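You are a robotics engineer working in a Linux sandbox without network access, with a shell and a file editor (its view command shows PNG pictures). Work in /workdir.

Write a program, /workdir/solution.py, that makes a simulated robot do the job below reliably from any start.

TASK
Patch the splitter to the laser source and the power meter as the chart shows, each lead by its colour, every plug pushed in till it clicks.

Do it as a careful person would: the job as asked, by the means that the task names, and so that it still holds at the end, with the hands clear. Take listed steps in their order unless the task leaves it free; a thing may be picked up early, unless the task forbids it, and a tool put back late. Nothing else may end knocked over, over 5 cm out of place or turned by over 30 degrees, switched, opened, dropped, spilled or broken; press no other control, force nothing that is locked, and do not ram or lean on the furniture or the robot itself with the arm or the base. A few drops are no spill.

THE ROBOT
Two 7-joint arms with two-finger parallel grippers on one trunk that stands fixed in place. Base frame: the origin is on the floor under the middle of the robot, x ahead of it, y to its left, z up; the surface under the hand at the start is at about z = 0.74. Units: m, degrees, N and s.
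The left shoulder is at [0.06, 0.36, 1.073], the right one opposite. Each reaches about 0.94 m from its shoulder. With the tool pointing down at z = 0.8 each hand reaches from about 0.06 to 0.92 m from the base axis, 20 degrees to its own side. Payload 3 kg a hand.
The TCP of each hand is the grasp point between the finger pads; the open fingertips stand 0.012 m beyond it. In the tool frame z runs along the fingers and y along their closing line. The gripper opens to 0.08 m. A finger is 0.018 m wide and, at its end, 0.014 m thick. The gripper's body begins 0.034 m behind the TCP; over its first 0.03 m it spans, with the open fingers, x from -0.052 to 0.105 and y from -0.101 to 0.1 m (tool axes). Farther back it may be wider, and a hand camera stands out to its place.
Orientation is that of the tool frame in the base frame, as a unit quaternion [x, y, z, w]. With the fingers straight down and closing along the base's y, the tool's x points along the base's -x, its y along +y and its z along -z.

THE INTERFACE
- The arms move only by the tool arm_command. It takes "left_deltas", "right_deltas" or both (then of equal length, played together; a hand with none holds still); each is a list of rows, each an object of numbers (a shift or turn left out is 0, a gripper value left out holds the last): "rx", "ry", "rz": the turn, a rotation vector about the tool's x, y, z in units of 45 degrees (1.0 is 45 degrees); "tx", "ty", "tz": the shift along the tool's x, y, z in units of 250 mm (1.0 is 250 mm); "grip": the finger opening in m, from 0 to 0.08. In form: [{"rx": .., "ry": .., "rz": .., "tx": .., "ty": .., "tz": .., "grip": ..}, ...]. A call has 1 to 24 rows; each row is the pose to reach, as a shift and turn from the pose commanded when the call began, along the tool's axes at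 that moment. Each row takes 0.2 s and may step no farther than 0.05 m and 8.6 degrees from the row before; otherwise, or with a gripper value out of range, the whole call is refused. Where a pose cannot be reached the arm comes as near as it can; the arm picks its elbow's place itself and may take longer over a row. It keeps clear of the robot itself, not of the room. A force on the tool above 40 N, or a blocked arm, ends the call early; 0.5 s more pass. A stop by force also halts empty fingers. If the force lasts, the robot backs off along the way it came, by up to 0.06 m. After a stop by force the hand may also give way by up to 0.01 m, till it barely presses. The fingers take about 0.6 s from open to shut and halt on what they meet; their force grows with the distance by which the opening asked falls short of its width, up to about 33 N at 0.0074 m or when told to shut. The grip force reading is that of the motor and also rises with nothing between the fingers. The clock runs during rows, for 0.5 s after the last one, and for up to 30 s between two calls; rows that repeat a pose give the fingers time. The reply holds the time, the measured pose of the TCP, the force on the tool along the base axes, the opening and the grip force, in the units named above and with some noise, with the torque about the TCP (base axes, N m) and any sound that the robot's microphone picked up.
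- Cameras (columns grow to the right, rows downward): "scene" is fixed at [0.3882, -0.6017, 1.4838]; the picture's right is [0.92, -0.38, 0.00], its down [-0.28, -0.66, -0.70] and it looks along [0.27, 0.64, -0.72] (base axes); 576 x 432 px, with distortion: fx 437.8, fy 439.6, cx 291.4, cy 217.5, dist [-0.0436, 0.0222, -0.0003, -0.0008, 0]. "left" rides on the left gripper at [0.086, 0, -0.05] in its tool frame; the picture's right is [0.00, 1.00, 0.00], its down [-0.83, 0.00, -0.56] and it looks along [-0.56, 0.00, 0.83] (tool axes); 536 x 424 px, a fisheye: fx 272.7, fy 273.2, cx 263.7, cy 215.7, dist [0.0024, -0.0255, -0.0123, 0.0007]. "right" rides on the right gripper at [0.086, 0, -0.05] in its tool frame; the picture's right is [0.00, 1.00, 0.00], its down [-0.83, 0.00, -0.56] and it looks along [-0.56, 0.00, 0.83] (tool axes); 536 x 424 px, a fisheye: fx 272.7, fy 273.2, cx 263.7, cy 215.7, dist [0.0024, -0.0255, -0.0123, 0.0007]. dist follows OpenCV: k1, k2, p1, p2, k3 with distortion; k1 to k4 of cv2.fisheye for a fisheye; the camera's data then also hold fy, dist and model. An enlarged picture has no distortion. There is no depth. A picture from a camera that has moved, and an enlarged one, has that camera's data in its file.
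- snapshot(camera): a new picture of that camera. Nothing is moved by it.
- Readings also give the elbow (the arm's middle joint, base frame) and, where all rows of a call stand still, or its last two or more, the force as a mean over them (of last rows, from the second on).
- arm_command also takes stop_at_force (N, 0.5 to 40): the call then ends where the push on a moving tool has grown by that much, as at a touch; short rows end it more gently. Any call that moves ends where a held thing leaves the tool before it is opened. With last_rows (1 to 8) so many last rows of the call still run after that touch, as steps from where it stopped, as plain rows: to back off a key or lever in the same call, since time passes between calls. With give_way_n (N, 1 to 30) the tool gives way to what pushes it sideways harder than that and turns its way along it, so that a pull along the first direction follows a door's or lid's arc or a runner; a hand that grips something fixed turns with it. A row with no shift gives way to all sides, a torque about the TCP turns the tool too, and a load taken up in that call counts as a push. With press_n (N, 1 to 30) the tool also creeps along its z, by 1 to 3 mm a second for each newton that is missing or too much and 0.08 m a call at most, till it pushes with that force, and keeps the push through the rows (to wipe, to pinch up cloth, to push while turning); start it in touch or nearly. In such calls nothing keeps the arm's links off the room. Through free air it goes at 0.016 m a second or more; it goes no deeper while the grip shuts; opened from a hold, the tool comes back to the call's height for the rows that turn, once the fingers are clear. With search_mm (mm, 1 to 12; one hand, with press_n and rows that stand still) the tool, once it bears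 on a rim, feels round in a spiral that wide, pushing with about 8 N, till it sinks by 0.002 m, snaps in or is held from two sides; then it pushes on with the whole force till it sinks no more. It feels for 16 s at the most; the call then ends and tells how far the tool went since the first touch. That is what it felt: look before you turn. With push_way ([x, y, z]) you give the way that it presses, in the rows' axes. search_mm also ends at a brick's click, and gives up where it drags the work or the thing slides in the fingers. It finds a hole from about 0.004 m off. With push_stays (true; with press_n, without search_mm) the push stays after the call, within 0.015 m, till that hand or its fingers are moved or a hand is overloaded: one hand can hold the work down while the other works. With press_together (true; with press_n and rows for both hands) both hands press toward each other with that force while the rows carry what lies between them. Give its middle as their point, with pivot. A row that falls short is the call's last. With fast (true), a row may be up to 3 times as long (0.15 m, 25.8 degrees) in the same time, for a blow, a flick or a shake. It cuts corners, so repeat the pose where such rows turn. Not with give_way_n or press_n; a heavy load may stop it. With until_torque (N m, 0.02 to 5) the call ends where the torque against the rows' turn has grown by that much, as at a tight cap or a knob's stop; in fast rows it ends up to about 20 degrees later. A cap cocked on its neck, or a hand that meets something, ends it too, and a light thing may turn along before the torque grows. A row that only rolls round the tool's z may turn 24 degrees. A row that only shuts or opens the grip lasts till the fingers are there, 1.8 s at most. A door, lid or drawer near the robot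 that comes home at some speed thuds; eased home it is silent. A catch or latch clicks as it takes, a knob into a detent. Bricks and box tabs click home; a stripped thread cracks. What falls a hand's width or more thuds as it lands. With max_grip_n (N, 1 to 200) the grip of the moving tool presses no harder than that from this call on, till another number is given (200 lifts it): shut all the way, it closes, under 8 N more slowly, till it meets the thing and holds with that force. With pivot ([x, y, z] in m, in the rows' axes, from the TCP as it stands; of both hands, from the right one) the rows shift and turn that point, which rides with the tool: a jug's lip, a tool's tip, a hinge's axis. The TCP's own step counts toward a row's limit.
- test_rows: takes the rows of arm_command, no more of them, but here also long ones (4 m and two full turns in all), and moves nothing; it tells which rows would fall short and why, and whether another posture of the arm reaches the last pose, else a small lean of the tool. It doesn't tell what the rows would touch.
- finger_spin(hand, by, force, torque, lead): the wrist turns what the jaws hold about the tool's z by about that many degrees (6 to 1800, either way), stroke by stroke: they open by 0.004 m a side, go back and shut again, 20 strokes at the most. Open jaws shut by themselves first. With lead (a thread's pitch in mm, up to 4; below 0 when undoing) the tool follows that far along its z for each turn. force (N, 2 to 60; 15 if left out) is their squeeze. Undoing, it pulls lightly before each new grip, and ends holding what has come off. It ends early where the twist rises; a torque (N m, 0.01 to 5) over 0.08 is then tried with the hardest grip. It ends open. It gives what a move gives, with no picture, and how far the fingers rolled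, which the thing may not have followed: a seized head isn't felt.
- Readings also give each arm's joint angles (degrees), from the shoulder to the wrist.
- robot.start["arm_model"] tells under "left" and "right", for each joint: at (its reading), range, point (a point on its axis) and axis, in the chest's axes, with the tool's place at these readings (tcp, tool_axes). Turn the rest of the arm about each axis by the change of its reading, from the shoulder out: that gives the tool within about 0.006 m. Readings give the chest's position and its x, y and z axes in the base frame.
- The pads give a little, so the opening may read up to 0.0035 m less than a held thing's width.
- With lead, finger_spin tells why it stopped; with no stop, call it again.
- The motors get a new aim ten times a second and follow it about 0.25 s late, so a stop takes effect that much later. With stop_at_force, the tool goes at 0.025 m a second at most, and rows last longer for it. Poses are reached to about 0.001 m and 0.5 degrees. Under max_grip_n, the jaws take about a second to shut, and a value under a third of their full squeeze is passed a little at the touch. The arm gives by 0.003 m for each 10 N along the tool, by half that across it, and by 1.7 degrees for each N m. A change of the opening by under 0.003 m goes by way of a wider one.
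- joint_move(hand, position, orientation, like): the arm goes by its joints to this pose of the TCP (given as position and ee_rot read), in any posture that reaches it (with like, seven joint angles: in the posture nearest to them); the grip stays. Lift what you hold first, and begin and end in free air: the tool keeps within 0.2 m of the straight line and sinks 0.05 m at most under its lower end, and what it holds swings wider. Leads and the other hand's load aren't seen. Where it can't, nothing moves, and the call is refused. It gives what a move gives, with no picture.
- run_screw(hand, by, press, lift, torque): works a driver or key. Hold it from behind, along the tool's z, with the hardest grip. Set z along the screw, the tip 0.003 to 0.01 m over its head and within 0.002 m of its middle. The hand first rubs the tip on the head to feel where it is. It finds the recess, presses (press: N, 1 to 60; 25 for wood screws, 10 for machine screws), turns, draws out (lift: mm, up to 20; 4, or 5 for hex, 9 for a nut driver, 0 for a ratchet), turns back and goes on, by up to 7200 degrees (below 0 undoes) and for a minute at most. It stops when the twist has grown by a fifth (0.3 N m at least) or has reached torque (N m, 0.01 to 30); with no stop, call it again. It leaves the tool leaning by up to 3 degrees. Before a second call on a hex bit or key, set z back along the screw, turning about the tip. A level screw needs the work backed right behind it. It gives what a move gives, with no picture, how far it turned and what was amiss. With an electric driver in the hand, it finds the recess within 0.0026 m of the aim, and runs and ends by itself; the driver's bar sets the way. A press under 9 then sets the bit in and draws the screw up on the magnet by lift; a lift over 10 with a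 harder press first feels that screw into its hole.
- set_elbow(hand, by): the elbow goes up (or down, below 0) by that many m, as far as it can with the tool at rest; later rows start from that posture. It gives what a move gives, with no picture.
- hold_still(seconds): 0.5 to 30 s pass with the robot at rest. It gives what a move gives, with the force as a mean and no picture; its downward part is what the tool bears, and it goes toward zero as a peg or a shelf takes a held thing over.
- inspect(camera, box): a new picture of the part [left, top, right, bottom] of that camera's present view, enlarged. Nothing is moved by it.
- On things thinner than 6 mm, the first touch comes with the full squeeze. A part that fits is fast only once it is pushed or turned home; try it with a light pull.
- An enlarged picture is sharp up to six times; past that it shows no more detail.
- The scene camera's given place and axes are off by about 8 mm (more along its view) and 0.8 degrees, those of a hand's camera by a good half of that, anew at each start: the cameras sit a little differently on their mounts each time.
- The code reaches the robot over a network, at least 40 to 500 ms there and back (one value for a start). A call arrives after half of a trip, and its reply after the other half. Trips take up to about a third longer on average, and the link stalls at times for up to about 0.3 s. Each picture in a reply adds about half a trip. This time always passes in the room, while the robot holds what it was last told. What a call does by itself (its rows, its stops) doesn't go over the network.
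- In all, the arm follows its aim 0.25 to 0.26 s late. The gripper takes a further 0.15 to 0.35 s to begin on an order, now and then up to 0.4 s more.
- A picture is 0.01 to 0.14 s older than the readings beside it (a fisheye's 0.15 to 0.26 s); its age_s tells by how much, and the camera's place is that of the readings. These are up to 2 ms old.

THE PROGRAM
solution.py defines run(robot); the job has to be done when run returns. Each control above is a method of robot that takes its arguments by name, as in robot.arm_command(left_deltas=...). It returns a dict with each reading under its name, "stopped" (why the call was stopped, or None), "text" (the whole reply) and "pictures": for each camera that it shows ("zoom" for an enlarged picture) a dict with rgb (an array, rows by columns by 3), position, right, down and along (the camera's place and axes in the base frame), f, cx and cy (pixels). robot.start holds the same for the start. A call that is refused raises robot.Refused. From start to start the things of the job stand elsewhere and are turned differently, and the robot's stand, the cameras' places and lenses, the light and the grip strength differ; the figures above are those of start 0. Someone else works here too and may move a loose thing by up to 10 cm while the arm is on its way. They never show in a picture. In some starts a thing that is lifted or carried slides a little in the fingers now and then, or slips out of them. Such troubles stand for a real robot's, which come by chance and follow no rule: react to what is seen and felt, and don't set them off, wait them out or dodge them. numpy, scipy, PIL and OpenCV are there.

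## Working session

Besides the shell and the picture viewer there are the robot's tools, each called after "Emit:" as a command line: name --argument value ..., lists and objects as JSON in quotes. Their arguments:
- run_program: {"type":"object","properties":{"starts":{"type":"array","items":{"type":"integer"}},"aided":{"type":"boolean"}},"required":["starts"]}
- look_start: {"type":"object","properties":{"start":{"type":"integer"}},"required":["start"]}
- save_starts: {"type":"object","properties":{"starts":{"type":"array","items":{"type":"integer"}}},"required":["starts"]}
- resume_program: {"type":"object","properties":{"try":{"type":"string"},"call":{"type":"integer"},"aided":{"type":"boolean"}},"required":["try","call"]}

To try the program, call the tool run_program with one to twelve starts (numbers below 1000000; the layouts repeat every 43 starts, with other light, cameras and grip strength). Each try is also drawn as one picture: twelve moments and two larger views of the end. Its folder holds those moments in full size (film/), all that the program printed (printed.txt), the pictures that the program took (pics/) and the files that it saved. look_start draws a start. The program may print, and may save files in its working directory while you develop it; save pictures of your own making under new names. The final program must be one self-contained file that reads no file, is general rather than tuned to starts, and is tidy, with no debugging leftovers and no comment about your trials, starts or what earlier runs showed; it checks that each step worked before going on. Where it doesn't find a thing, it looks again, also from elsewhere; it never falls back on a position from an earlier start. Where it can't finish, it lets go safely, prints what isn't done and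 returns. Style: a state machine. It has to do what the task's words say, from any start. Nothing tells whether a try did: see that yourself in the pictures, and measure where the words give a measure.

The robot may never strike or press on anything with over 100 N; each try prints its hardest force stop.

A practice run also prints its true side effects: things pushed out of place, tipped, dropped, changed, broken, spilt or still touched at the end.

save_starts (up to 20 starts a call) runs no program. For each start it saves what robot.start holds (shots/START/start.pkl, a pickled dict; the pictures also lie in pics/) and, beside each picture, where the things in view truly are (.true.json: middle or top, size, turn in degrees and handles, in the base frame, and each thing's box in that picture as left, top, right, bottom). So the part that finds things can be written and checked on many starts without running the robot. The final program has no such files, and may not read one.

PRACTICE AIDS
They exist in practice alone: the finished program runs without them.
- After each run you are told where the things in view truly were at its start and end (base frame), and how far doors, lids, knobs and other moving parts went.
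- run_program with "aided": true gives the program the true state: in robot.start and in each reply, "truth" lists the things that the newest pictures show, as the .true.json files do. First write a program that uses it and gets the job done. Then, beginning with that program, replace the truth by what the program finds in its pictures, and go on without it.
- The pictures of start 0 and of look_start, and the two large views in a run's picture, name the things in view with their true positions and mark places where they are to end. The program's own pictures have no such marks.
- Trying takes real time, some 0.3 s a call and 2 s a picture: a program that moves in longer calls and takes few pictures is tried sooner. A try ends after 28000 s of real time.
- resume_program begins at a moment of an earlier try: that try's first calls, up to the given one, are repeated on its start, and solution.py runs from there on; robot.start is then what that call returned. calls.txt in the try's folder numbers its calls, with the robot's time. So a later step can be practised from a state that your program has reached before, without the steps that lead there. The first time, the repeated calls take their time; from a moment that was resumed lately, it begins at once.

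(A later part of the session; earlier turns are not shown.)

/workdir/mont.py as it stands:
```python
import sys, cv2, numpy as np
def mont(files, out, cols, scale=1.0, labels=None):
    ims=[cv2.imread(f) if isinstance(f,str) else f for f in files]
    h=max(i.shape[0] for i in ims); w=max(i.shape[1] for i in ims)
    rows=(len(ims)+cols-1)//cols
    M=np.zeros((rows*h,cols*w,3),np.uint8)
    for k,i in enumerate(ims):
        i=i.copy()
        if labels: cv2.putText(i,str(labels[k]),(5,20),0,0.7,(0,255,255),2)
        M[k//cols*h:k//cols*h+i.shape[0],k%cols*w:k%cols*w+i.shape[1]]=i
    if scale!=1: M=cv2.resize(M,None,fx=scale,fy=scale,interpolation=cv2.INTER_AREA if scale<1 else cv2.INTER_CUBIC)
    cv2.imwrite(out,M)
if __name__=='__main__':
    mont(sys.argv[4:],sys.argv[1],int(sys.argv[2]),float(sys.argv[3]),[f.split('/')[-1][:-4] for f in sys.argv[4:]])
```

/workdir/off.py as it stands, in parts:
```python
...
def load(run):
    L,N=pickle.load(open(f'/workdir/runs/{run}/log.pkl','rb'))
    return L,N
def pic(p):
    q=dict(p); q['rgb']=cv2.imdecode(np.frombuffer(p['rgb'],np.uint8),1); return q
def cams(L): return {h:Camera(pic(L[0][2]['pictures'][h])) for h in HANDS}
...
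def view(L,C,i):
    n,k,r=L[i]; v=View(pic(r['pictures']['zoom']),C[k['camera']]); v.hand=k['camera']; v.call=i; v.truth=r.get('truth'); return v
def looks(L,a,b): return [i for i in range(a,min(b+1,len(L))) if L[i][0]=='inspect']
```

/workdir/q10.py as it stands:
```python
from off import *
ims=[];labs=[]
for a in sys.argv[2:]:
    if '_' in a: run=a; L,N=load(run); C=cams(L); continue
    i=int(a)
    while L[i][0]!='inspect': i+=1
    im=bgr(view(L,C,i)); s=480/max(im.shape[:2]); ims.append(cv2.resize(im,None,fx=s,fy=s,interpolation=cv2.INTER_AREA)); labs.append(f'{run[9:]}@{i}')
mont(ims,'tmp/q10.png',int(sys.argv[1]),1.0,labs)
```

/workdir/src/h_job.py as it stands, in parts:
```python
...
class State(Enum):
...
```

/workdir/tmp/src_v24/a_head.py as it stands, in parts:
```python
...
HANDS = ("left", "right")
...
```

```bash
cd /workdir && cat > q47.py <<'E'
from off import *
L,N=load(sys.argv[1]); a,b=int(sys.argv[2]),int(sys.argv[3])
line=''
for n in N:
    if not a<=n['call']<=b: continue
    if n['kind']=='state': line+=f" {n['call']}:{n['name']}"
    if n['kind']=='trouble' and n['name'].upper() in State.__members__: line+=f" [{n['text']}]\n"
    if n['kind']=='push': line+=f" <{n['label']}>\n"
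print(line)
E
python3 q47.py 030_start206 0 900; python3 q47.py 030_start201 0 900
```

```text
 0:find_boxes 4:calibrate 28:read_chart 33:survey 41:choose 41:lift [the red lead can't be taken by its loop]
 44:recover 44:survey 50:choose 50:lift 63:spread 70:survey 78:choose 85:pick 96:carry 102:align 112:push <4>
 117:release 122:survey 130:choose 134:pick [the red plug is no longer where it was]
 137:recover 137:survey 143:choose 150:pick 162:carry 168:align 184:push <D>
 189:release 197:survey 203:choose 203:lift 215:spread 222:survey 230:choose 234:pick 244:carry 250:align 263:push <2>
 268:release 273:survey 279:choose 283:pick [the orange plug is no longer where it was]
 286:recover 286:survey 292:choose 296:pick [the orange plug is no longer where it was]
 299:recover 299:survey 305:choose 309:pick [the orange plug is no longer where it was]
 312:recover 312:survey 318:choose 322:pick [the orange plug is no longer where it was]
 325:recover 325:survey 331:choose 335:pick [the orange plug is no longer where it was]
 338:recover 338:survey 344:choose 348:pick 358:carry 364:align 377:push <B>
 379:release 384:survey 390:choose 390:lift 403:spread 410:survey 416:choose 416:lift [the blue lead can't be taken by its loop]
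 419:recover 419:survey 425:choose 425:lift [the blue lead can't be taken by its loop]
 428:recover 428:survey 434:choose 438:pick 451:lay_down 460:survey 468:choose 472:pick 482:carry 488:align 504:push <1>
 509:release 514:survey 520:choose [no blue plug is seen where a hand can take it]
 520:recover 520:survey 526:choose 531:pick [the blue plug is no longer where it was]
 534:recover 534:survey 540:choose 544:pick 554:carry 560:align 576:push <A>
 581:release 586:survey 592:choose 592:lift 605:spread 612:survey 618:choose 622:pick 633:carry 639:align 652:push <3>
 656:release 661:survey 667:choose 671:pick [the green plug is no longer where it was]
 674:recover 674:survey 680:choose 684:pick 694:carry 700:align 710:push <C>
 715:release 720:survey 726:choose 726:lift 738:spread 745:survey 751:choose 757:pick 767:carry 773:align 789:push <OUT>
 791:release 796:survey 804:choose 809:pick 819:carry 825:align 841:push <IN>
 846:release 851:survey 851:check 863:park
 0:find_boxes 4:calibrate 28:read_chart 33:survey 41:choose 41:lift 54:spread 61:survey 69:choose 69:lift [the red lead can't be taken by its loop]
 76:recover 76:survey 82:choose 82:lift [the red lead can't be taken by its loop]
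 89:recover 89:survey 95:choose 99:pick 110:lay_down 113:survey 122:choose 126:pick [the right hand was stopped on its way]
 132:recover 133:survey 141:choose 141:lift 154:spread 161:survey 167:choose 171:pick 181:carry 187:align 197:push <1>
 201:release 206:survey 212:choose 216:pick 226:carry 232:align 248:push <A>
 252:release 257:survey 263:choose 263:lift 275:spread 282:survey 290:choose 294:pick 304:carry 310:align 320:push <B>
 324:release 329:survey 335:choose 339:pick 349:carry 355:align 365:push <2>
 367:release 372:survey 378:choose 383:pick 394:carry 400:align 410:push <D>
 415:release 420:survey 428:choose 435:pick 445:carry [no red plug is seen between the fingers]
 449:recover 449:lay_down 459:survey 465:choose 472:pick 482:carry 488:align 498:push <4>
 500:release 505:survey 511:choose 511:lift 523:spread 530:survey 536:choose 540:pick 550:carry 556:align 566:push <C>
 570:release 575:survey 581:choose 586:pick 596:carry 602:align 612:push <3>
 617:release 622:survey 628:choose 628:lift 640:spread 647:survey 653:choose 657:pick 667:carry 673:align 686:push <OUT>
 691:release 696:survey 704:choose 710:pick 720:carry 726:align 739:push <IN>
 744:release 749:survey 749:check 761:park
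```

View /workdir/runs/030_start206/film.png

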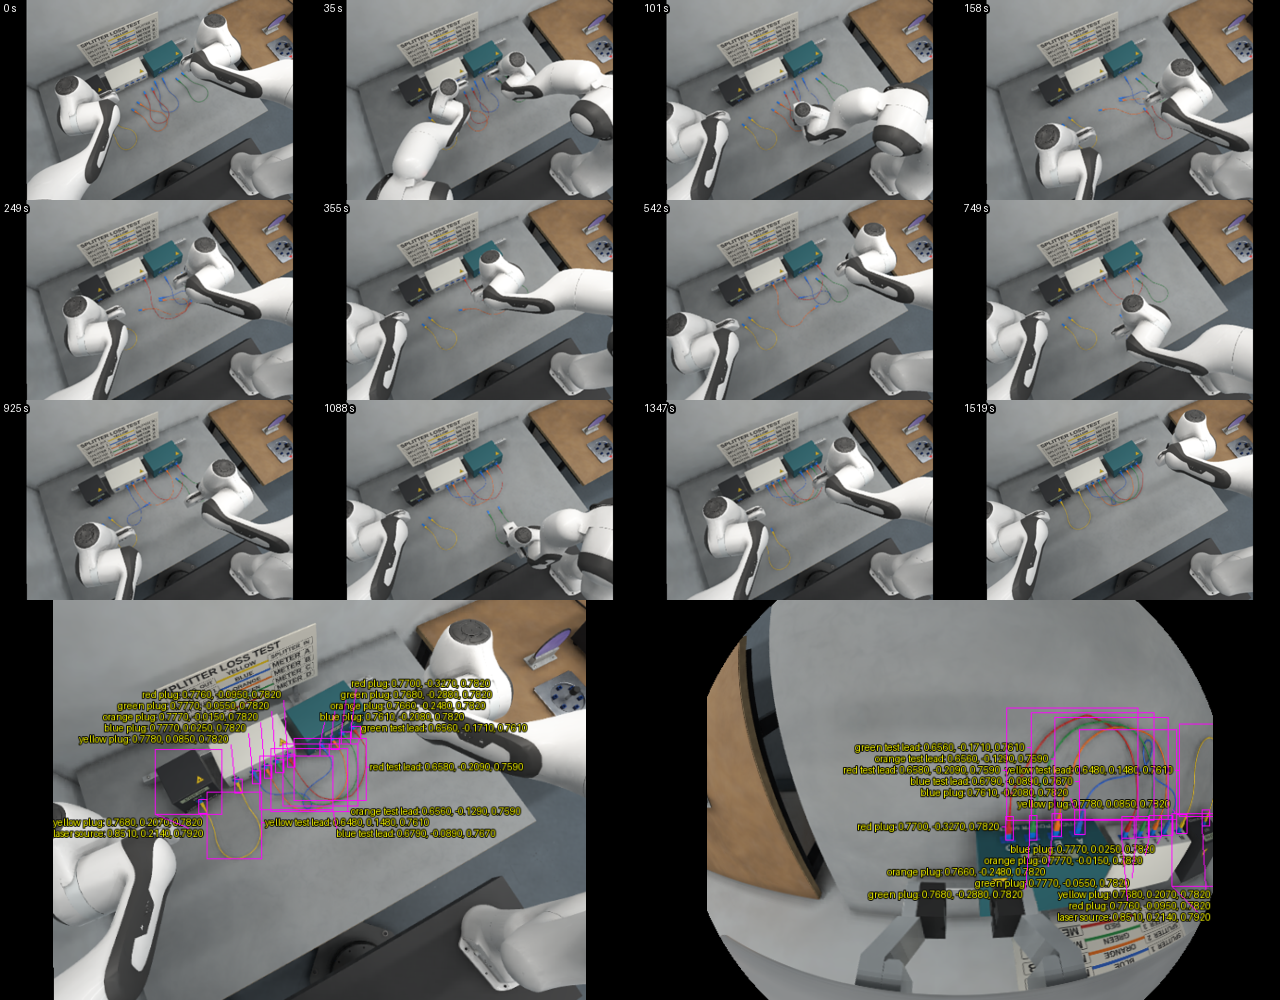

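```bash
cd /workdir && python3 - <<'E'
from off import *
L,N=load('030_start206')
for n in N:
    if n['kind']=='plugs' and n['call'] in (130,143,279,292,305,318,331,344,416,425,434,520,526,540,667,680):
        print(n['call'],[(p['colour'],np.round(p['centre'][:2]*1000).astype(int).tolist(),round(p['yaw']),round(p['score'],2)) for p in n['plugs'] if p['colour']==('red' if n['call']<200 else 'orange' if n['call']<400 else 'blue' if n['call']<600 else 'green')])
print(looks(L,125,140),looks(L,270,350))
E
python3 q10.py 4 030_start206 135 278 279 284 297 310 323 336 343 349 532 672
```

```text
130 [('red', [519, -281], -59, 0.92)]
143 [('red', [520, -280], -60, 0.92), ('red', [523, -277], -41, 0.48)]
279 [('orange', [536, -178], -79, 0.98)]
292 [('orange', [535, -178], -78, 0.94)]
305 [('orange', [535, -179], -79, 0.56)]
318 [('orange', [536, -178], -80, 0.95)]
331 [('orange', [536, -178], -79, 0.98)]
344 [('orange', [535, -178], -78, 0.92)]
416 [('blue', [521, -101], -17, 0.88), ('blue', [514, -83], 10, 0.88), ('blue', [499, -97], -8, 0.52)]
425 [('blue', [521, -100], -18, 0.85), ('blue', [513, -83], 9, 0.83)]
434 [('blue', [514, -90], 10, 0.71), ('blue', [520, -107], -8, 0.56), ('blue', [527, -91], -35, 0.54), ('blue', [513, -76], 14, 0.5), ('blue', [501, -93], -169, 0.49), ('blue', [499, -89], 19, 0.45), ('blue', [482, -93], -176, 0.45)]
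520 [('blue', [793, 58], 172, 0.51), ('blue', [635, -40], -81, 0.5)]
526 [('blue', [630, 2], -84, 0.46)]
540 [('blue', [634, -30], -81, 0.72)]
667 [('green', [528, -214], -84, 0.91)]
680 [('green', [527, -213], -82, 0.93)]
[127, 128, 129, 130, 137, 140] [273, 276, 277, 278, 279, 286, 289, 290, 291, 292, 299, 302, 303, 304, 305, 312, 315, 316, 317, 318, 325, 328, 329, 330, 331, 338, 341, 342, 343, 344]
```

View /workdir/tmp/q10.png

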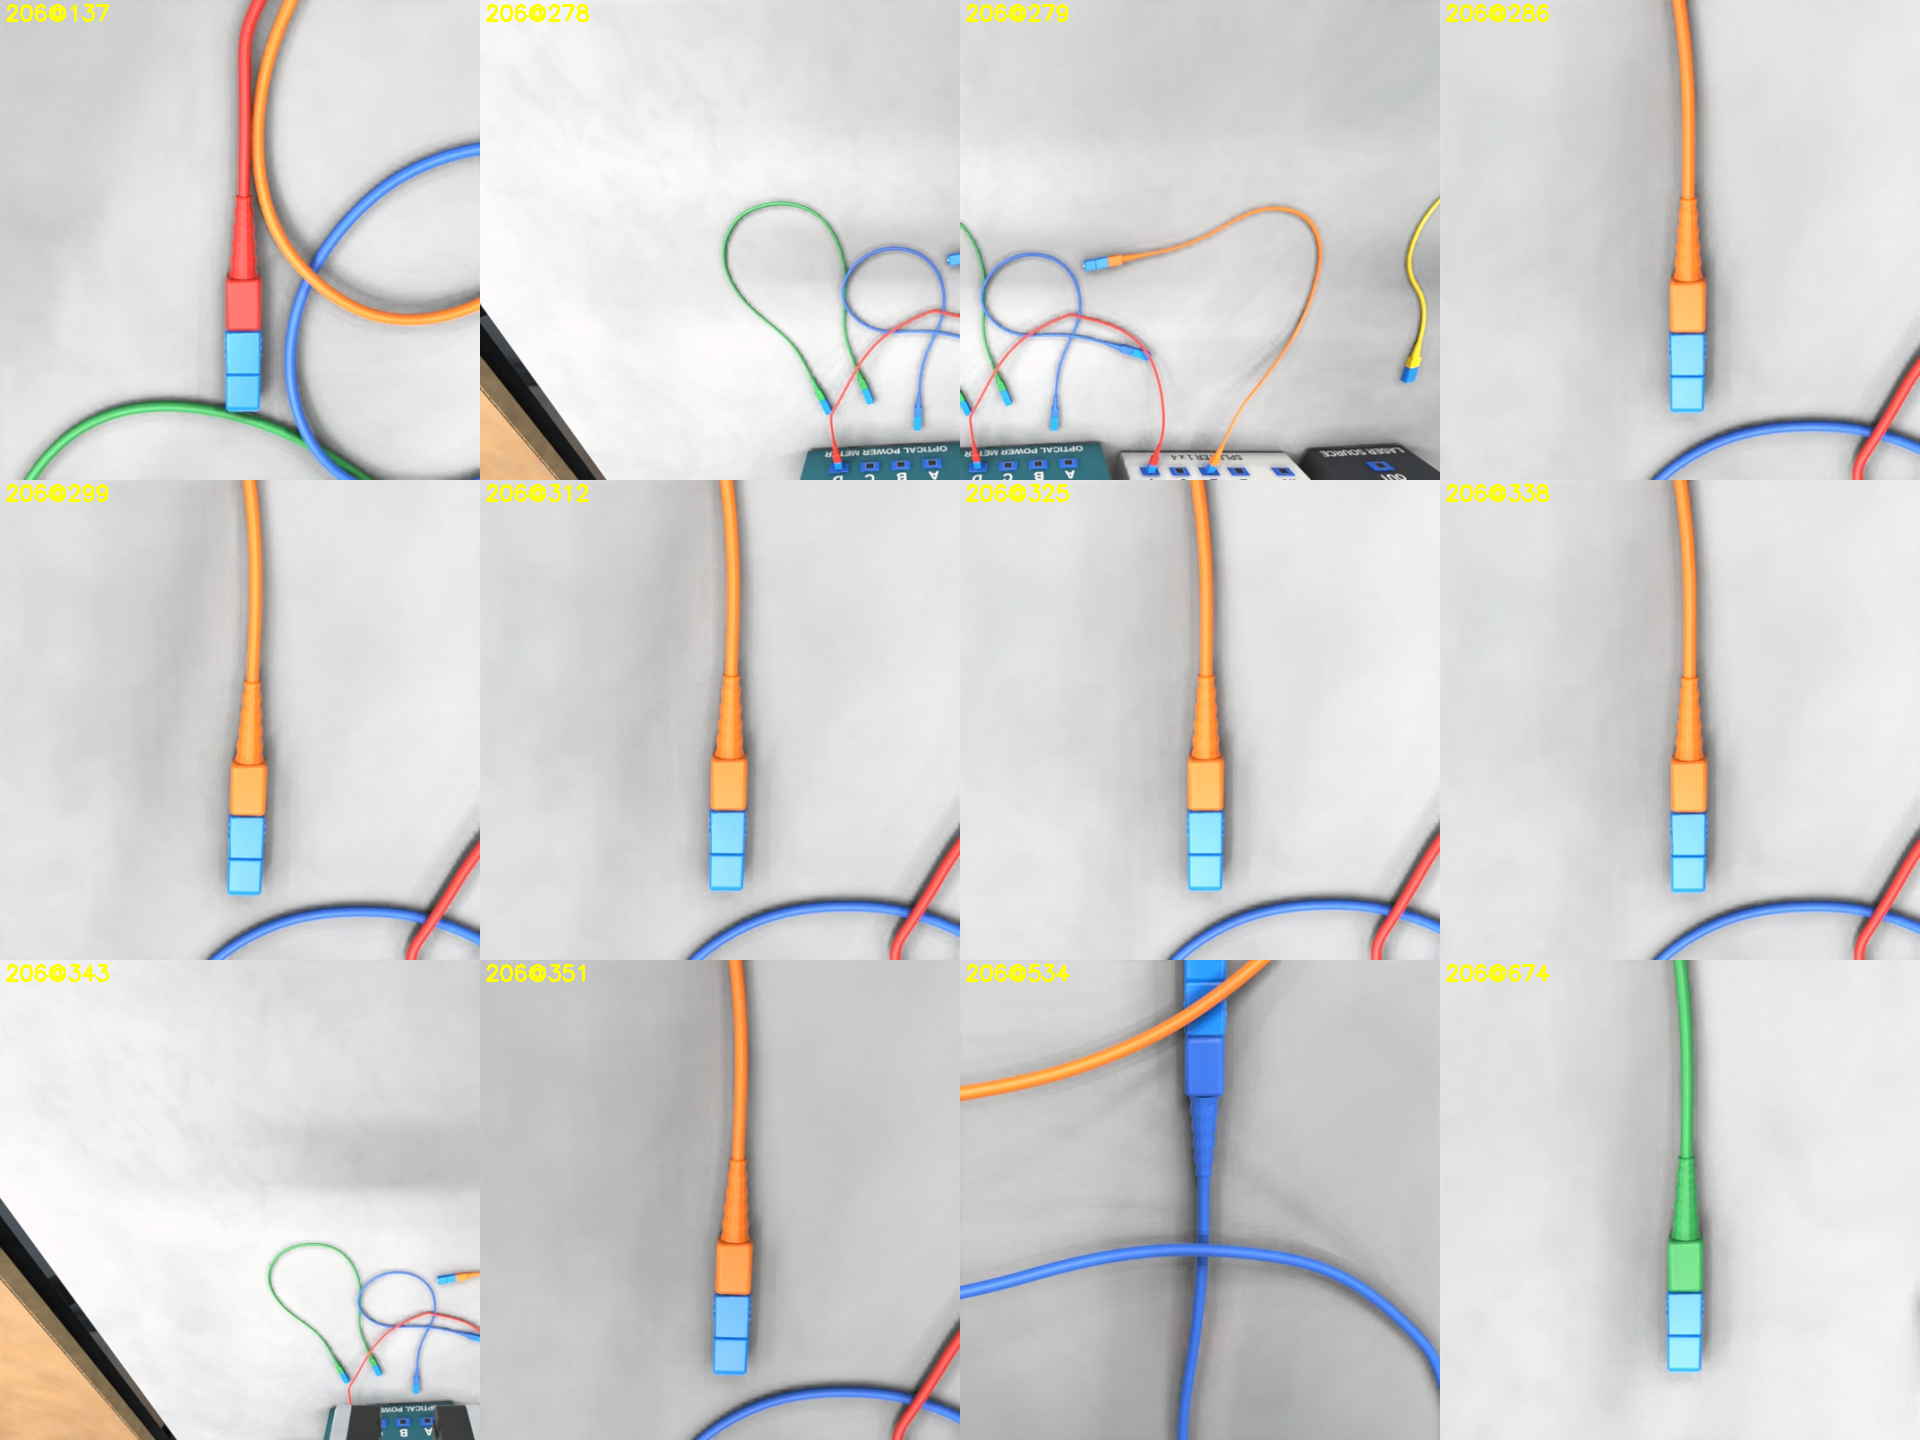

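```bash
cd /workdir && sed -n 60,239p src/d_plugs.py; python3 - <<'E'
from off import *
L,N=load('030_start206'); C=cams(L)
def hsv(c): return np.round(cv2.cvtColor(np.float32(c)[None,None],cv2.COLOR_RGB2HSV)[0,0],2)
for i,pts in ((137,[(243,355),(243,392),(243,303),(291,360),(400,178)]),(286,[(247,355),(247,392),(247,305),(390,428)]),(351,[(251,355),(251,392),(251,305),(390,432)]),(674,[(244,355),(244,392),(244,305)]),(534,[(244,10),(244,105),(244,150),(100,302)])):
    raw=pic(L[i][2]['pictures']['zoom'])['rgb']; v=view(L,C,i); s=raw.shape[0]/480
    print(i,'bench',np.median(raw.reshape(-1,3),0))
    for x,y in pts:
        x,y=int(x*s),int(y*s); r=raw[y-1:y+2,x-1:x+2].reshape(-1,3).mean(0); b=v.rgb[y-1:y+2,x-1:x+2].reshape(-1,3).mean(0)
        print('   ',np.round(r),np.round(b),hsv(b),{k:round(float(p[y,x]),2) for k,p in v.paint.items() if p[y,x]>0})
E
```

```text
    """The plugs that lie with their axes at the height z."""
    count, labels, stats, _ = cv2.connectedComponentsWithStats((view.paint["front"] > 0.6).astype(np.uint8))
    yaws, colours = np.arange(-180.0, 180.0, 10.0), list(LEAD_HUES)
    lead = (TIP + GRIP_END) / 2
    plugs = []
    for label in range(1, count):
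        points = view.at_height(np.argwhere(labels == label)[:, ::-1], z)
        middle = points.mean(0)
        area = stats[label, cv2.CC_STAT_AREA] / (view.pixels_per_m(middle) * MM) ** 2
        if not 40 < area < 1500 or np.linalg.norm(middle - view.position) > 0.6:
            continue
        fronts = np.unique(np.round(points / (2.5 * MM)), axis=0) * 2.5 * MM * [1, 1, 0] + UP * z
        scores = np.concatenate(
            [plug_likeness(view, fronts - heading(yaw)[0] * lead, [yaw], colours) for yaw in yaws], 2)
        while scores.max() > 0.3:
            colour, spot, turn = np.unravel_index(scores.argmax(), scores.shape)
            centre = fronts[spot] - heading(yaws[turn])[0] * lead
            plug = refine_plug(view, Plug(colours[colour], centre, yaws[turn]))
            local = np.abs((fronts - plug.at(lead)) @ frame(plug.yaw))
            scores[:, (local[:, 0] < 16 * MM) & (local[:, 1] < 7 * MM)] = 0
            scores[:, spot] = 0
            plugs.append(plug)
    return distinct([plug for plug in plugs if plug.score > 0.45])


def refine_plug(view, plug):
    for reach, turn in ((3 * MM, 9.0), (1.5 * MM, 4.0)):
        steps = np.linspace(-1, 1, 7)
        centres = plug.centre + lattice(steps * reach, steps * reach, [0])
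        yaws = plug.yaw + steps * turn
        scores = plug_likeness(view, centres, yaws, [plug.colour])[0]
        centre, yaw = best_pose(scores, centres, yaws, 0.04)
        plug = Plug(plug.colour, centre, wrap(yaw), 0.0, view, scores.max())
    return plug


def distinct(plugs):
    """Keep the best of the sightings that show the same plug."""
    kept = []
    for plug in sorted(plugs, key=lambda plug: -plug.score):
        apart = [np.abs((plug.at(NOSE_END) - other.at(NOSE_END)) @ frame(other.yaw)) for other in kept]
        if all(along > 15 * MM or across > 7 * MM for along, across, _ in apart):
            kept.append(plug)
    return kept


def middle_of(ends):
    return np.mean([plug.centre for plug in ends], axis=0)


def lie_side_by_side(ends):
    """Whether both plugs of a lead point toward the boxes, with room for a finger between them."""
    return (len(ends) == 2 and all(abs(plug.yaw) < 45 for plug in ends)
            and abs(ends[0].centre[1] - ends[1].centre[1]) > 0.03)


def loop_end(ends):
    """Where the far end of a free lead's loop is to be expected."""
    return np.mean([plug.at(-LOOP_LENGTH) for plug in ends], axis=0)


def trace_cable(plug, length):
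    """Follow the cable back from the boot, also under others: a point every 10 mm, and the yaw toward the plug."""
    view, bends, steps = plug.view, np.linspace(-30, 30, 15), np.arange(2, 11, 2)[:, None] * MM
    own = cv2.GaussianBlur(view.paint[plug.colour], (0, 0), view.pixels_per_m(plug.centre) * MM)
    paths = [(0.0, [(plug.at(BOOT_END) - UP * 4 * MM, plug.yaw, 1.0)])]
    for _ in range(round(length / (10 * MM))):
        longer = []
        for score, path in paths:
            point, yaw, _ = path[-1]
            runs = point - np.array([heading(yaw + bend)[0] for bend in bends])[:, None] * steps
            shares = view.sample(own, runs).mean(1)
            gains = shares + 0.25 * np.minimum(clutter(view, runs, (plug.colour,)), 1).mean(1) - (bends / 70) ** 2
            longer += [(score + gain, path + [(run[-1], yaw + bend, share)])
                       for gain, run, bend, share in zip(gains, runs, bends, shares)]
        paths = sorted(longer, key=lambda entry: -entry[0])[:25]
    path = paths[0][1]
    while path[-1][2] < 0.35:
        path.pop()
    return [(point, yaw) for point, yaw, _ in path[1:]]


def clutter(view, points, ignore=()):
    """How surely a cable or plug is seen at each point; the colours to ignore don't count."""
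    return sum(view.sample(image, points) for name, image in view.paint.items() if name not in ignore)


def is_seated(view, box, label, colour):
    """Whether a plug of this colour is seen in the socket, with its whole nose inside."""
    shifts = lattice(np.arange(-14, 14.1), np.arange(-10, 10.1), [0]) * MM

    def share(image, back, left, up):
        points = shifts[:, None] + lattice(back, left, up) * MM
        return view.sample(image, box.socket(label) + points @ frame(box.yaw).T).mean(1)

    top = [PLUG_TOP / MM]
    flange = share(view.blue, [0], [-9, 9], [-4.5, 0, 4.5]) - share(view.blue, [0], [-15, 15], [0])
    flange -= share(view.blue, [1], [-9, 9], [-10, 11])
    grip = share(view.paint["front"], [-4, -7, -10], [-2, 2], top)
    body = share(view.paint[colour], [-15.5, -19, -23], [-2, 2], top)
    return np.min([flange / 0.7, grip, body], axis=0).max() > 0.6


# --------------------------------------------------------------------------- the plug in the hand

def boot_radius(along):
    return np.interp(along, [BOOT_END, BODY_END], BOOT_RADII)


def front_glow(view):
    """The brightness of the blue parts, 1 at the brightest: that is the plug's front, sheen or not."""
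    rgb = cv2.GaussianBlur(view.rgb, (0, 0), 1.5)
    glow = rgb[..., 1] * np.minimum(view.paint["front"] + view.paint["blue"], 1.0)
    return glow / max(np.percentile(glow, 99.7), 40.0)


def held_likeness(view, glow, plug, shifts, pitches):
    """How well the plug's top and boot show with it shifted along its axes: (shift, pitch)."""
    turns = np.array([frame(plug.yaw, plug.pitch + pitch).T for pitch in pitches])
    centres = (plug.centre + shifts @ plug.axes().T)[:, None, None]

    def share(image, along, across, up):
        return view.sample(image, centres + lattice(along, across, up) * MM @ turns).mean(-1)

    top, own = [PLUG_TOP / MM], view.paint[plug.colour]
    front = share(glow, [7.5, 11, 15, 22, 26.5], [-3, 0, 3], top)
    spill = share(glow, [0, 3.5, 31, 35], [-2, 2], top)
    boot = share(own, [-18, -21, -24, -27], [-1.8, 1.8], [0])
    beside = share(own, [-27.5], [-2.9, 2.9], [0])
    return 0.7 * (front - 0.7 * spill) + 0.3 * (boot - 0.5 * beside)


def held_outline():
    """The edges that show between and behind the fingers.

    Each has a point whose colour lies on its inner side, its own points, a tangent and a normal.
    """
    x, y, z = np.eye(3)
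    across = np.linspace(-2.5, 2.5, 9) * MM
    nose, grip = (x * along * MM + z * PLUG_TOP for along in (23.5, 11.0))
    entries = [(nose, lattice([TIP - 0.5 * MM], across, [PLUG_TOP]), y, x),
               (grip, lattice([GRIP_END], across, [PLUG_TOP]), y, -x)]
    for way in (-1, 1):
        side = lattice(np.linspace(8, 25, 7) * MM, [way * 4.2 * MM], [PLUG_TOP - 0.4 * MM])
        boot = np.array([[s, way * boot_radius(s), 0] for s in np.linspace(-27.5, -21, 7) * MM])
        entries += [(grip, side, x, way * y),
                    (boot[3] * [1, 0.7, 0], boot, (boot[-1] - boot[0]) / (6.5 * MM), way * y)]
    return entries


def fit_held_plug(view, guess):
    """Measure the plug between the fingers, near the guessed pose; None if it isn't seen there."""
    plug, glow = guess, front_glow(view)
    for shifts, pitches in (
            (lattice([0], np.arange(-3, 3.1), np.arange(-6, 6.1, 0.5)), np.arange(-20, 20.1, 2.0)),
            (lattice([0], np.linspace(-1, 1, 5), np.linspace(-1, 1, 9)), np.linspace(-3, 3, 7))):
        scores = held_likeness(view, glow, plug, shifts * MM, pitches)
        shift, pitch = best_pose(scores, shifts * MM, pitches, 0.02)
        plug = replace(plug, centre=plug.centre + plug.axes() @ shift, pitch=plug.pitch + pitch,
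                       view=view, score=scores.max())
    if plug.score < 0.45:
        return None
    rgb = cv2.GaussianBlur(view.rgb, (0, 0), 1.0)
    outline = [(-np.linalg.norm(rgb - view.sample(rgb, plug.centre + plug.axes() @ inner), axis=-1), *edge)
               for inner, *edge in held_outline()]

    def posed(values):
        return replace(plug, centre=plug.centre + plug.axes() @ values[:3], yaw=plug.yaw + values[3],
                       pitch=plug.pitch + values[4])

    def edges_of(values):
        trial = posed(values)
        axes = trial.axes().T
        return [(image, trial.centre + points @ axes, np.tile(tangent @ axes, (len(points), 1)),
                 np.tile(outward @ axes, (len(points), 1)))
                for image, points, tangent, outward in outline]

    spread = np.array([0.3 * MM, 2 * MM, 2 * MM, 1.5, 3.0])
    values, shares = fit_edges(view, edges_of, np.zeros(5), spread, (9, 4), 5, 7)
    return posed(values) if min(shares[:2]) > 0.5 else None
137 bench [219. 225. 223.]
    [118. 223. 255.] [120. 219. 254.] [195.45   0.53 253.77] {}
    [115. 218. 255.] [118. 215. 254.] [197.34   0.54 253.89] {}
    [255. 124. 116.] [259. 122. 115.] [  2.95   0.56 259.45] {'red': 1.0}
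    [118. 179. 254.] [120. 177. 253.] [214.49   0.53 253.22] {'front': 1.0}
    [119. 183. 255.] [121. 180. 254.] [213.26   0.52 253.66] {'front': 1.0}
286 bench [217. 224. 221.]
    [152. 235. 254.] [155. 232. 254.] [193.11   0.39 253.75] {}
    [157. 238. 254.] [160. 235. 254.] [192.2    0.37 253.64] {}
    [254. 197. 111.] [259. 194. 111.] [ 33.75   0.57 258.9 ] {'yellow': 1.0}
    [112. 171. 255.] [114. 168. 254.] [216.69   0.55 254.3 ] {'front': 1.0}
351 bench [192. 198. 196.]
    [126. 205. 255.] [128. 202. 254.] [204.92   0.5  253.86] {'front': 0.75}
    [135. 210. 255.] [137. 207. 254.] [204.25   0.46 253.97] {'front': 0.45}
    [254. 171.  91.] [259. 168.  91.] [ 27.63   0.65 258.7 ] {'orange': 1.0}
    [ 71. 120. 220.] [ 72. 119. 219.] [220.97   0.67 219.18] {'blue': 1.0}
674 bench [226. 234. 231.]
    [153. 238. 254.] [156. 235. 253.] [191.29   0.38 252.91] {}
    [163. 245. 255.] [166. 242. 254.] [188.12   0.35 253.68] {}
    [123. 233. 147.] [126. 230. 146.] [132.08   0.45 229.67] {'green': 1.0}
534 bench [184. 191. 192.]
    [ 46. 165. 255.] [ 47. 162. 253.] [206.34   0.82 252.94] {'front': 1.0}
    [ 69. 130. 245.] [ 70. 128. 243.] [219.87   0.71 243.23] {'blue': 1.0}
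    [ 66. 127. 242.] [ 68. 125. 240.] [219.93   0.72 239.92] {'blue': 1.0}
    [ 76. 128. 224.] [ 77. 126. 223.] [220.     0.65 222.82] {'blue': 1.0}
```

```bash
cd /workdir && cat > q48.py <<'E'
from off import *
import os
from multiprocessing import Pool
def one(run):
    try: L,N=load(run)
    except Exception: return []
    C=cams(L); out=[]
    picks=[looks(L,n['call'],n['call']+8)[:1] for n in N if n['kind']=='state' and n['name']=='pick']
    for p in picks:
        if not p: continue
        i=p[0]; raw=pic(L[i][2]['pictures']['zoom'])['rgb']; h=L[i][1]['camera']
        out.append((h,float(np.median(raw[...,1])),np.percentile(raw[...,2],99.8),C[h].gain))
    res=[]
    for h in HANDS:
        o=[x for x in out if x[0]==h]
        if o: res.append((max(x[1] for x in o),min(x[1] for x in o),max(x[2] for x in o),run,h,np.round(o[0][3],2).tolist()))
    return res
if __name__=='__main__':
    runs=[r for r in sorted(os.listdir('runs')) if r[:3] in sys.argv[1:]]
    with Pool(2) as p: R=[x for r in p.map(one,runs) for x in r]
    R.sort(reverse=True)
    for r in R[:14]+R[-6:]: print(r)
    print(np.percentile([r[0] for r in R],[0,10,50,90,100])); G=np.array([r[5] for r in R]); print(G.min(0),G.max(0))
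E
python3 q48.py 022 023 027 028 029 030; cat src/e_chart.py | grep -n "paint\|rgb"; grep -n "paint_maps\|white_balanced" src/*.py
```

```text
(234.0, 190.0, np.float64(255.0), '030_start206', 'right', [1.0199999809265137, 0.9800000190734863, 0.9900000095367432])
(166.0, 141.0, np.float64(255.0), '022_start54', 'right', [1.0499999523162842, 0.9900000095367432, 0.9599999785423279])
(164.0, 141.0, np.float64(255.0), '030_start208', 'right', [1.2100000381469727, 1.0, 0.8500000238418579])
(162.0, 141.0, np.float64(245.0), '029_start136', 'left', [1.0499999523162842, 1.0, 0.9599999785423279])
(162.0, 121.0, np.float64(254.0), '027_start77', 'right', [1.0, 1.0, 1.0099999904632568])
(161.0, 138.0, np.float64(252.0), '029_start136', 'right', [1.0499999523162842, 0.9800000190734863, 0.9700000286102295])
(161.0, 137.0, np.float64(248.0), '022_start56', 'right', [1.0, 0.9900000095367432, 1.0099999904632568])
(160.0, 141.0, np.float64(255.0), '030_start205', 'right', [1.090000033378601, 0.9900000095367432, 0.9399999976158142])
(160.0, 129.0, np.float64(243.0), '027_start80', 'right', [1.0099999904632568, 1.0099999904632568, 0.9800000190734863])
(158.0, 134.0, np.float64(246.0), '030_start136', 'right', [1.0499999523162842, 0.9800000190734863, 0.9700000286102295])
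(156.0, 134.0, np.float64(254.0), '022_start55', 'right', [1.0800000429153442, 0.9900000095367432, 0.9399999976158142])
(154.0, 133.0, np.float64(230.0), '030_start136', 'left', [1.0499999523162842, 1.0, 0.9599999785423279])
(153.0, 131.0, np.float64(238.0), '028_start117', 'right', [1.0199999809265137, 0.9900000095367432, 0.9900000095367432])
(150.0, 127.0, np.float64(218.0), '029_start147', 'right', [1.0099999904632568, 0.9900000095367432, 1.0])
(98.0, 96.0, np.float64(175.0), '028_start87', 'left', [0.9800000190734863, 1.0099999904632568, 1.0099999904632568])
(98.0, 88.0, np.float64(190.0), '028_start111', 'left', [1.1299999952316284, 1.0, 0.8999999761581421])
(97.0, 86.0, np.float64(150.0), '030_start202', 'left', [0.9900000095367432, 1.0099999904632568, 1.0])
(95.0, 95.0, np.float64(167.0), '027_start79', 'left', [1.0199999809265137, 1.0099999904632568, 0.9800000190734863])
(91.0, 87.0, np.float64(158.0), '029_start143', 'left', [1.0700000524520874, 0.9900000095367432, 0.949999988079071])
(89.0, 88.0, np.float64(157.0), '028_start96', 'left', [1.0, 1.0199999809265137, 0.9800000190734863])
[ 89. 104. 123. 147. 234.]
[0.94999999 0.98000002 0.85000002] [1.21000004 1.01999998 1.05999994]
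9:    grey = view.sample(view.rgb, corner + shares @ [down, right]).mean(-1).reshape(size)
39:        count, labels = cv2.connectedComponents((view.paint[colour] > 0.5).astype(np.uint8))
src/b_geom.py:53:        self.rgb = white_balanced(picture["rgb"], camera.gain)
src/b_geom.py:55:        self.paint = paint_maps(self.rgb)
src/b_geom.py:108:def white_balanced(rgb, gain):
src/b_geom.py:116:def paint_maps(rgb):
```

```bash
cd /workdir && python3 - <<'E'
from off import *
ims=[];labs=[]
for run in ('030_start206','030_start208','028_start96'):
    L,N=load(run)
    for c in ('scene','left','right'):
        im=pic(L[0][2]['pictures'][c])['rgb'][...,::-1]; ims.append(cv2.resize(im,(480,360))); labs.append(run[9:]+c)
mont(ims,'tmp/q10.png',3,1.0,labs)
L,N=load('030_start206')
for h in HANDS:
    print(h,[(i,int(np.median(pic(r['pictures']['zoom'])['rgb'][...,1]))) for i,(n,k,r) in enumerate(L[:140]) if n=='inspect' and k['camera']==h])
print({k:v for k,v in L[137][2]['pictures']['zoom'].items() if k!='rgb'})
E
ls shots | wc -l
```

```text
left [(3, 156), (7, 137), (11, 129), (15, 130), (19, 136), (23, 145), (27, 126), (32, 48), (38, 140), (39, 136), (47, 149), (48, 140), (75, 148), (76, 126), (127, 150), (128, 126)]
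right [(4, 226), (8, 152), (12, 168), (16, 163), (20, 183), (24, 201), (28, 181), (33, 254), (40, 235), (41, 206), (44, 218), (49, 228), (50, 204), (53, 208), (77, 253), (78, 204), (88, 190), (99, 147), (102, 188), (105, 151), (106, 89), (109, 119), (112, 120), (122, 174), (129, 241), (130, 213), (137, 225)]
{'position': array([ 0.4862, -0.2191,  0.9448]), 'right': array([ 0.8597,  0.5108, -0.0034]), 'down': array([ 0.4671, -0.7835,  0.4098]), 'along': array([ 0.2066, -0.3539, -0.9122]), 'f': 914.2, 'cx': 258.9, 'cy': 426.0, 'age_s': 0.218}
40
```

View /workdir/tmp/q10.png

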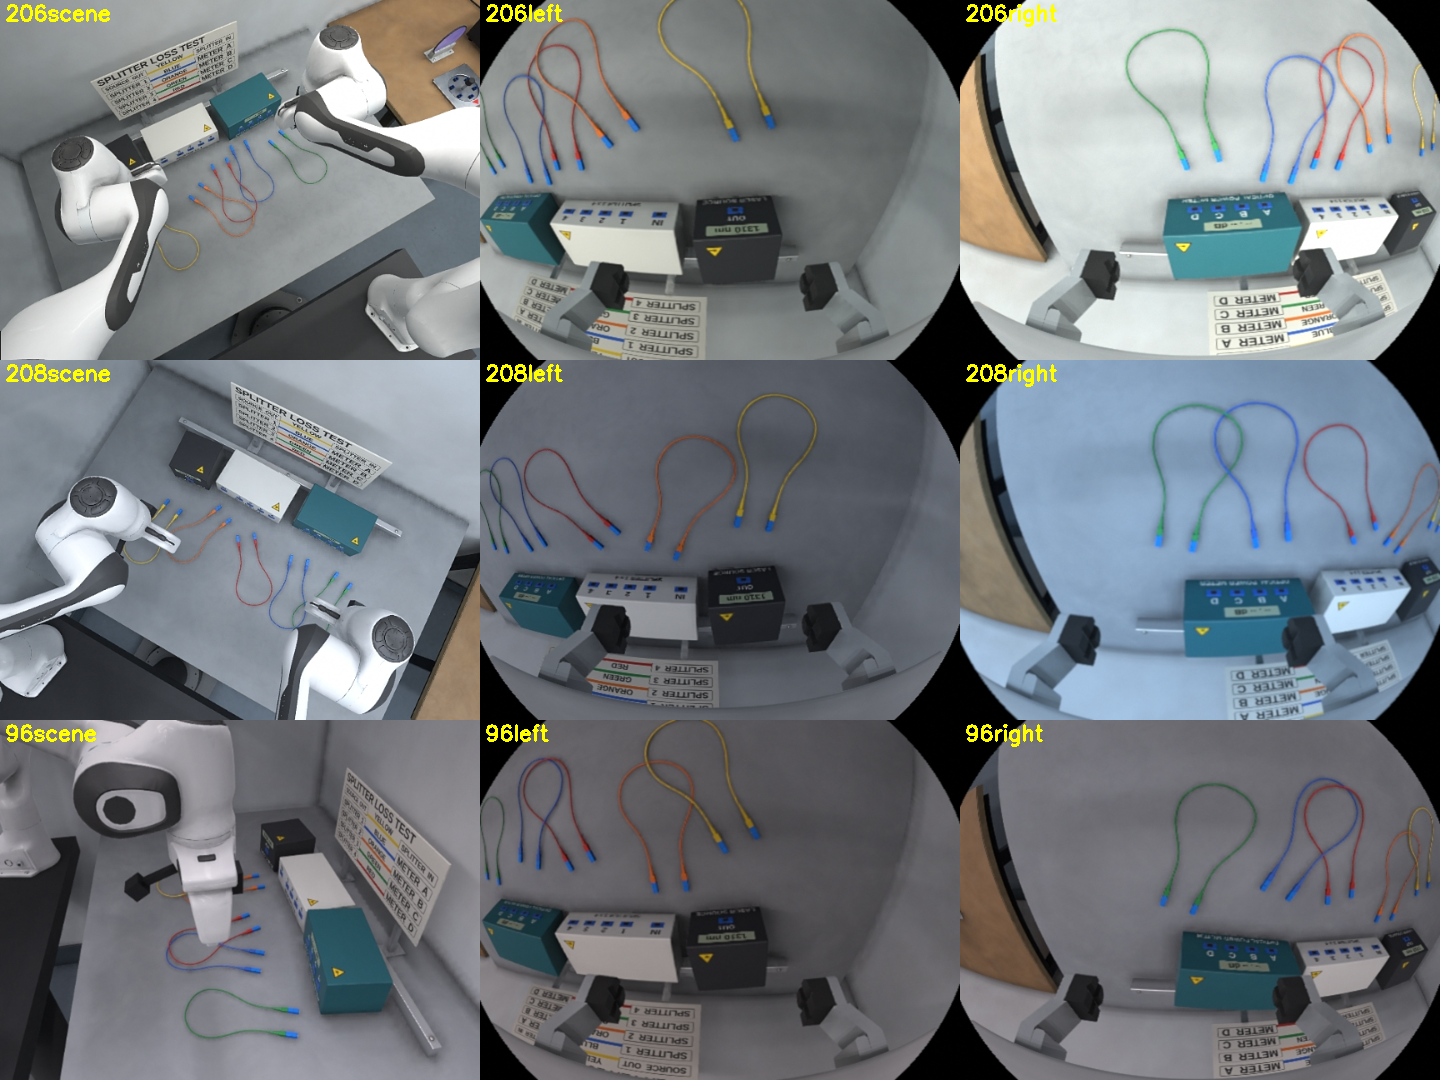

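Emit:
save_starts --starts '[1000,1001,1002,1003,1004,1005,1006,1007,1008,1009,1010,1011,1012,1013,1014,1015,1016,1017,1018,1019]'

```text
shots/1000: start.pkl, pics/000_scene.true.json, pics/000_right.true.json, pics/000_left.true.json
shots/1001: start.pkl, pics/000_scene.true.json, pics/000_right.true.json, pics/000_left.true.json
shots/1002: start.pkl, pics/000_scene.true.json, pics/000_right.true.json, pics/000_left.true.json
shots/1003: start.pkl, pics/000_scene.true.json, pics/000_right.true.json, pics/000_left.true.json
shots/1004: start.pkl, pics/000_scene.true.json, pics/000_right.true.json, pics/000_left.true.json
shots/1005: start.pkl, pics/000_scene.true.json, pics/000_right.true.json, pics/000_left.true.json
shots/1006: start.pkl, pics/000_scene.true.json, pics/000_right.true.json, pics/000_left.true.json
shots/1007: start.pkl, pics/000_scene.true.json, pics/000_right.true.json, pics/000_left.true.json
shots/1008: start.pkl, pics/000_scene.true.json, pics/000_right.true.json, pics/000_left.true.json
shots/1009: start.pkl, pics/000_scene.true.json, pics/000_right.true.json, pics/000_left.true.json
shots/1010: start.pkl, pics/000_scene.true.json, pics/000_right.true.json, pics/000_left.true.json
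shots/1011: start.pkl, pics/000_scene.true.json, pics/000_right.true.json, pics/000_left.true.json
shots/1012: start.pkl, pics/000_scene.true.json, pics/000_right.true.json, pics/000_left.true.json
shots/1013: start.pkl, pics/000_scene.true.json, pics/000_right.true.json, pics/000_left.true.json
shots/1014: start.pkl, pics/000_scene.true.json, pics/000_right.true.json, pics/000_left.true.json
shots/1015: start.pkl, pics/000_scene.true.json, pics/000_right.true.json, pics/000_left.true.json
shots/1016: start.pkl, pics/000_scene.true.json, pics/000_right.true.json, pics/000_left.true.json
shots/1017: start.pkl, pics/000_scene.true.json, pics/000_right.true.json, pics/000_left.true.json
shots/1018: start.pkl, pics/000_scene.true.json, pics/000_right.true.json, pics/000_left.true.json
shots/1019: start.pkl, pics/000_scene.true.json, pics/000_right.true.json, pics/000_left.true.json
```

```bash
cd /workdir && python3 -c "print([s for s in range(1000,1250) if s%43>=40])"
```

```text
[1029, 1030, 1031, 1072, 1073, 1074, 1115, 1116, 1117, 1158, 1159, 1160, 1201, 1202, 1203, 1244, 1245, 1246]
```

Emit:
save_starts --starts '[1032,1033,1034,1035,1036,1037,1038,1039,1040,1041,1042,1043,1044,1045,1046,1047,1048,1049,1050,1051]'

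```text
shots/1032: start.pkl, pics/000_scene.true.json, pics/000_right.true.json, pics/000_left.true.json
shots/1033: start.pkl, pics/000_scene.true.json, pics/000_right.true.json, pics/000_left.true.json
shots/1034: start.pkl, pics/000_scene.true.json, pics/000_right.true.json, pics/000_left.true.json
shots/1035: start.pkl, pics/000_scene.true.json, pics/000_right.true.json, pics/000_left.true.json
shots/1036: start.pkl, pics/000_scene.true.json, pics/000_right.true.json, pics/000_left.true.json
shots/1037: start.pkl, pics/000_scene.true.json, pics/000_right.true.json, pics/000_left.true.json
shots/1038: start.pkl, pics/000_scene.true.json, pics/000_right.true.json, pics/000_left.true.json
shots/1039: start.pkl, pics/000_scene.true.json, pics/000_right.true.json, pics/000_left.true.json
shots/1040: start.pkl, pics/000_scene.true.json, pics/000_right.true.json, pics/000_left.true.json
shots/1041: start.pkl, pics/000_scene.true.json, pics/000_right.true.json, pics/000_left.true.json
shots/1042: start.pkl, pics/000_scene.true.json, pics/000_right.true.json, pics/000_left.true.json
shots/1043: start.pkl, pics/000_scene.true.json, pics/000_right.true.json, pics/000_left.true.json
shots/1044: start.pkl, pics/000_scene.true.json, pics/000_right.true.json, pics/000_left.true.json
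shots/1045: start.pkl, pics/000_scene.true.json, pics/000_right.true.json, pics/000_left.true.json
shots/1046: start.pkl, pics/000_scene.true.json, pics/000_right.true.json, pics/000_left.true.json
shots/1047: start.pkl, pics/000_scene.true.json, pics/000_right.true.json, pics/000_left.true.json
shots/1048: start.pkl, pics/000_scene.true.json, pics/000_right.true.json, pics/000_left.true.json
shots/1049: start.pkl, pics/000_scene.true.json, pics/000_right.true.json, pics/000_left.true.json
shots/1050: start.pkl, pics/000_scene.true.json, pics/000_right.true.json, pics/000_left.true.json
shots/1051: start.pkl, pics/000_scene.true.json, pics/000_right.true.json, pics/000_left.true.json
```

Emit:
save_starts --starts '[1052,1053,1054,1055,1056,1057,1058,1059,1060,1061,1062,1063,1064,1065,1066,1067,1068,1069,1070,1071]'

```text
shots/1052: start.pkl, pics/000_scene.true.json, pics/000_right.true.json, pics/000_left.true.json
shots/1053: start.pkl, pics/000_scene.true.json, pics/000_right.true.json, pics/000_left.true.json
shots/1054: start.pkl, pics/000_scene.true.json, pics/000_right.true.json, pics/000_left.true.json
shots/1055: start.pkl, pics/000_scene.true.json, pics/000_right.true.json, pics/000_left.true.json
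shots/1056: start.pkl, pics/000_scene.true.json, pics/000_right.true.json, pics/000_left.true.json
shots/1057: start.pkl, pics/000_scene.true.json, pics/000_right.true.json, pics/000_left.true.json
shots/1058: start.pkl, pics/000_scene.true.json, pics/000_right.true.json, pics/000_left.true.json
shots/1059: start.pkl, pics/000_scene.true.json, pics/000_right.true.json, pics/000_left.true.json
shots/1060: start.pkl, pics/000_scene.true.json, pics/000_right.true.json, pics/000_left.true.json
shots/1061: start.pkl, pics/000_scene.true.json, pics/000_right.true.json, pics/000_left.true.json
shots/1062: start.pkl, pics/000_scene.true.json, pics/000_right.true.json, pics/000_left.true.json
shots/1063: start.pkl, pics/000_scene.true.json, pics/000_right.true.json, pics/000_left.true.json
shots/1064: start.pkl, pics/000_scene.true.json, pics/000_right.true.json, pics/000_left.true.json
shots/1065: start.pkl, pics/000_scene.true.json, pics/000_right.true.json, pics/000_left.true.json
shots/1066: start.pkl, pics/000_scene.true.json, pics/000_right.true.json, pics/000_left.true.json
shots/1067: start.pkl, pics/000_scene.true.json, pics/000_right.true.json, pics/000_left.true.json
shots/1068: start.pkl, pics/000_scene.true.json, pics/000_right.true.json, pics/000_left.true.json
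shots/1069: start.pkl, pics/000_scene.true.json, pics/000_right.true.json, pics/000_left.true.json
shots/1070: start.pkl, pics/000_scene.true.json, pics/000_right.true.json, pics/000_left.true.json
shots/1071: start.pkl, pics/000_scene.true.json, pics/000_right.true.json, pics/000_left.true.json
```

Emit:
save_starts --starts '[1075,1076,1077,1078,1079,1080,1081,1082,1083,1084,1085,1086,1087,1088,1089,1090,1091,1092,1093,1094]'

```text
shots/1075: start.pkl, pics/000_scene.true.json, pics/000_right.true.json, pics/000_left.true.json
shots/1076: start.pkl, pics/000_scene.true.json, pics/000_right.true.json, pics/000_left.true.json
shots/1077: start.pkl, pics/000_scene.true.json, pics/000_right.true.json, pics/000_left.true.json
shots/1078: start.pkl, pics/000_scene.true.json, pics/000_right.true.json, pics/000_left.true.json
shots/1079: start.pkl, pics/000_scene.true.json, pics/000_right.true.json, pics/000_left.true.json
shots/1080: start.pkl, pics/000_scene.true.json, pics/000_right.true.json, pics/000_left.true.json
shots/1081: start.pkl, pics/000_scene.true.json, pics/000_right.true.json, pics/000_left.true.json
shots/1082: start.pkl, pics/000_scene.true.json, pics/000_right.true.json, pics/000_left.true.json
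shots/1083: start.pkl, pics/000_scene.true.json, pics/000_right.true.json, pics/000_left.true.json
shots/1084: start.pkl, pics/000_scene.true.json, pics/000_right.true.json, pics/000_left.true.json
shots/1085: start.pkl, pics/000_scene.true.json, pics/000_right.true.json, pics/000_left.true.json
shots/1086: start.pkl, pics/000_scene.true.json, pics/000_right.true.json, pics/000_left.true.json
shots/1087: start.pkl, pics/000_scene.true.json, pics/000_right.true.json, pics/000_left.true.json
shots/1088: start.pkl, pics/000_scene.true.json, pics/000_right.true.json, pics/000_left.true.json
shots/1089: start.pkl, pics/000_scene.true.json, pics/000_right.true.json, pics/000_left.true.json
shots/1090: start.pkl, pics/000_scene.true.json, pics/000_right.true.json, pics/000_left.true.json
shots/1091: start.pkl, pics/000_scene.true.json, pics/000_right.true.json, pics/000_left.true.json
shots/1092: start.pkl, pics/000_scene.true.json, pics/000_right.true.json, pics/000_left.true.json
shots/1093: start.pkl, pics/000_scene.true.json, pics/000_right.true.json, pics/000_left.true.json
shots/1094: start.pkl, pics/000_scene.true.json, pics/000_right.true.json, pics/000_left.true.json
```

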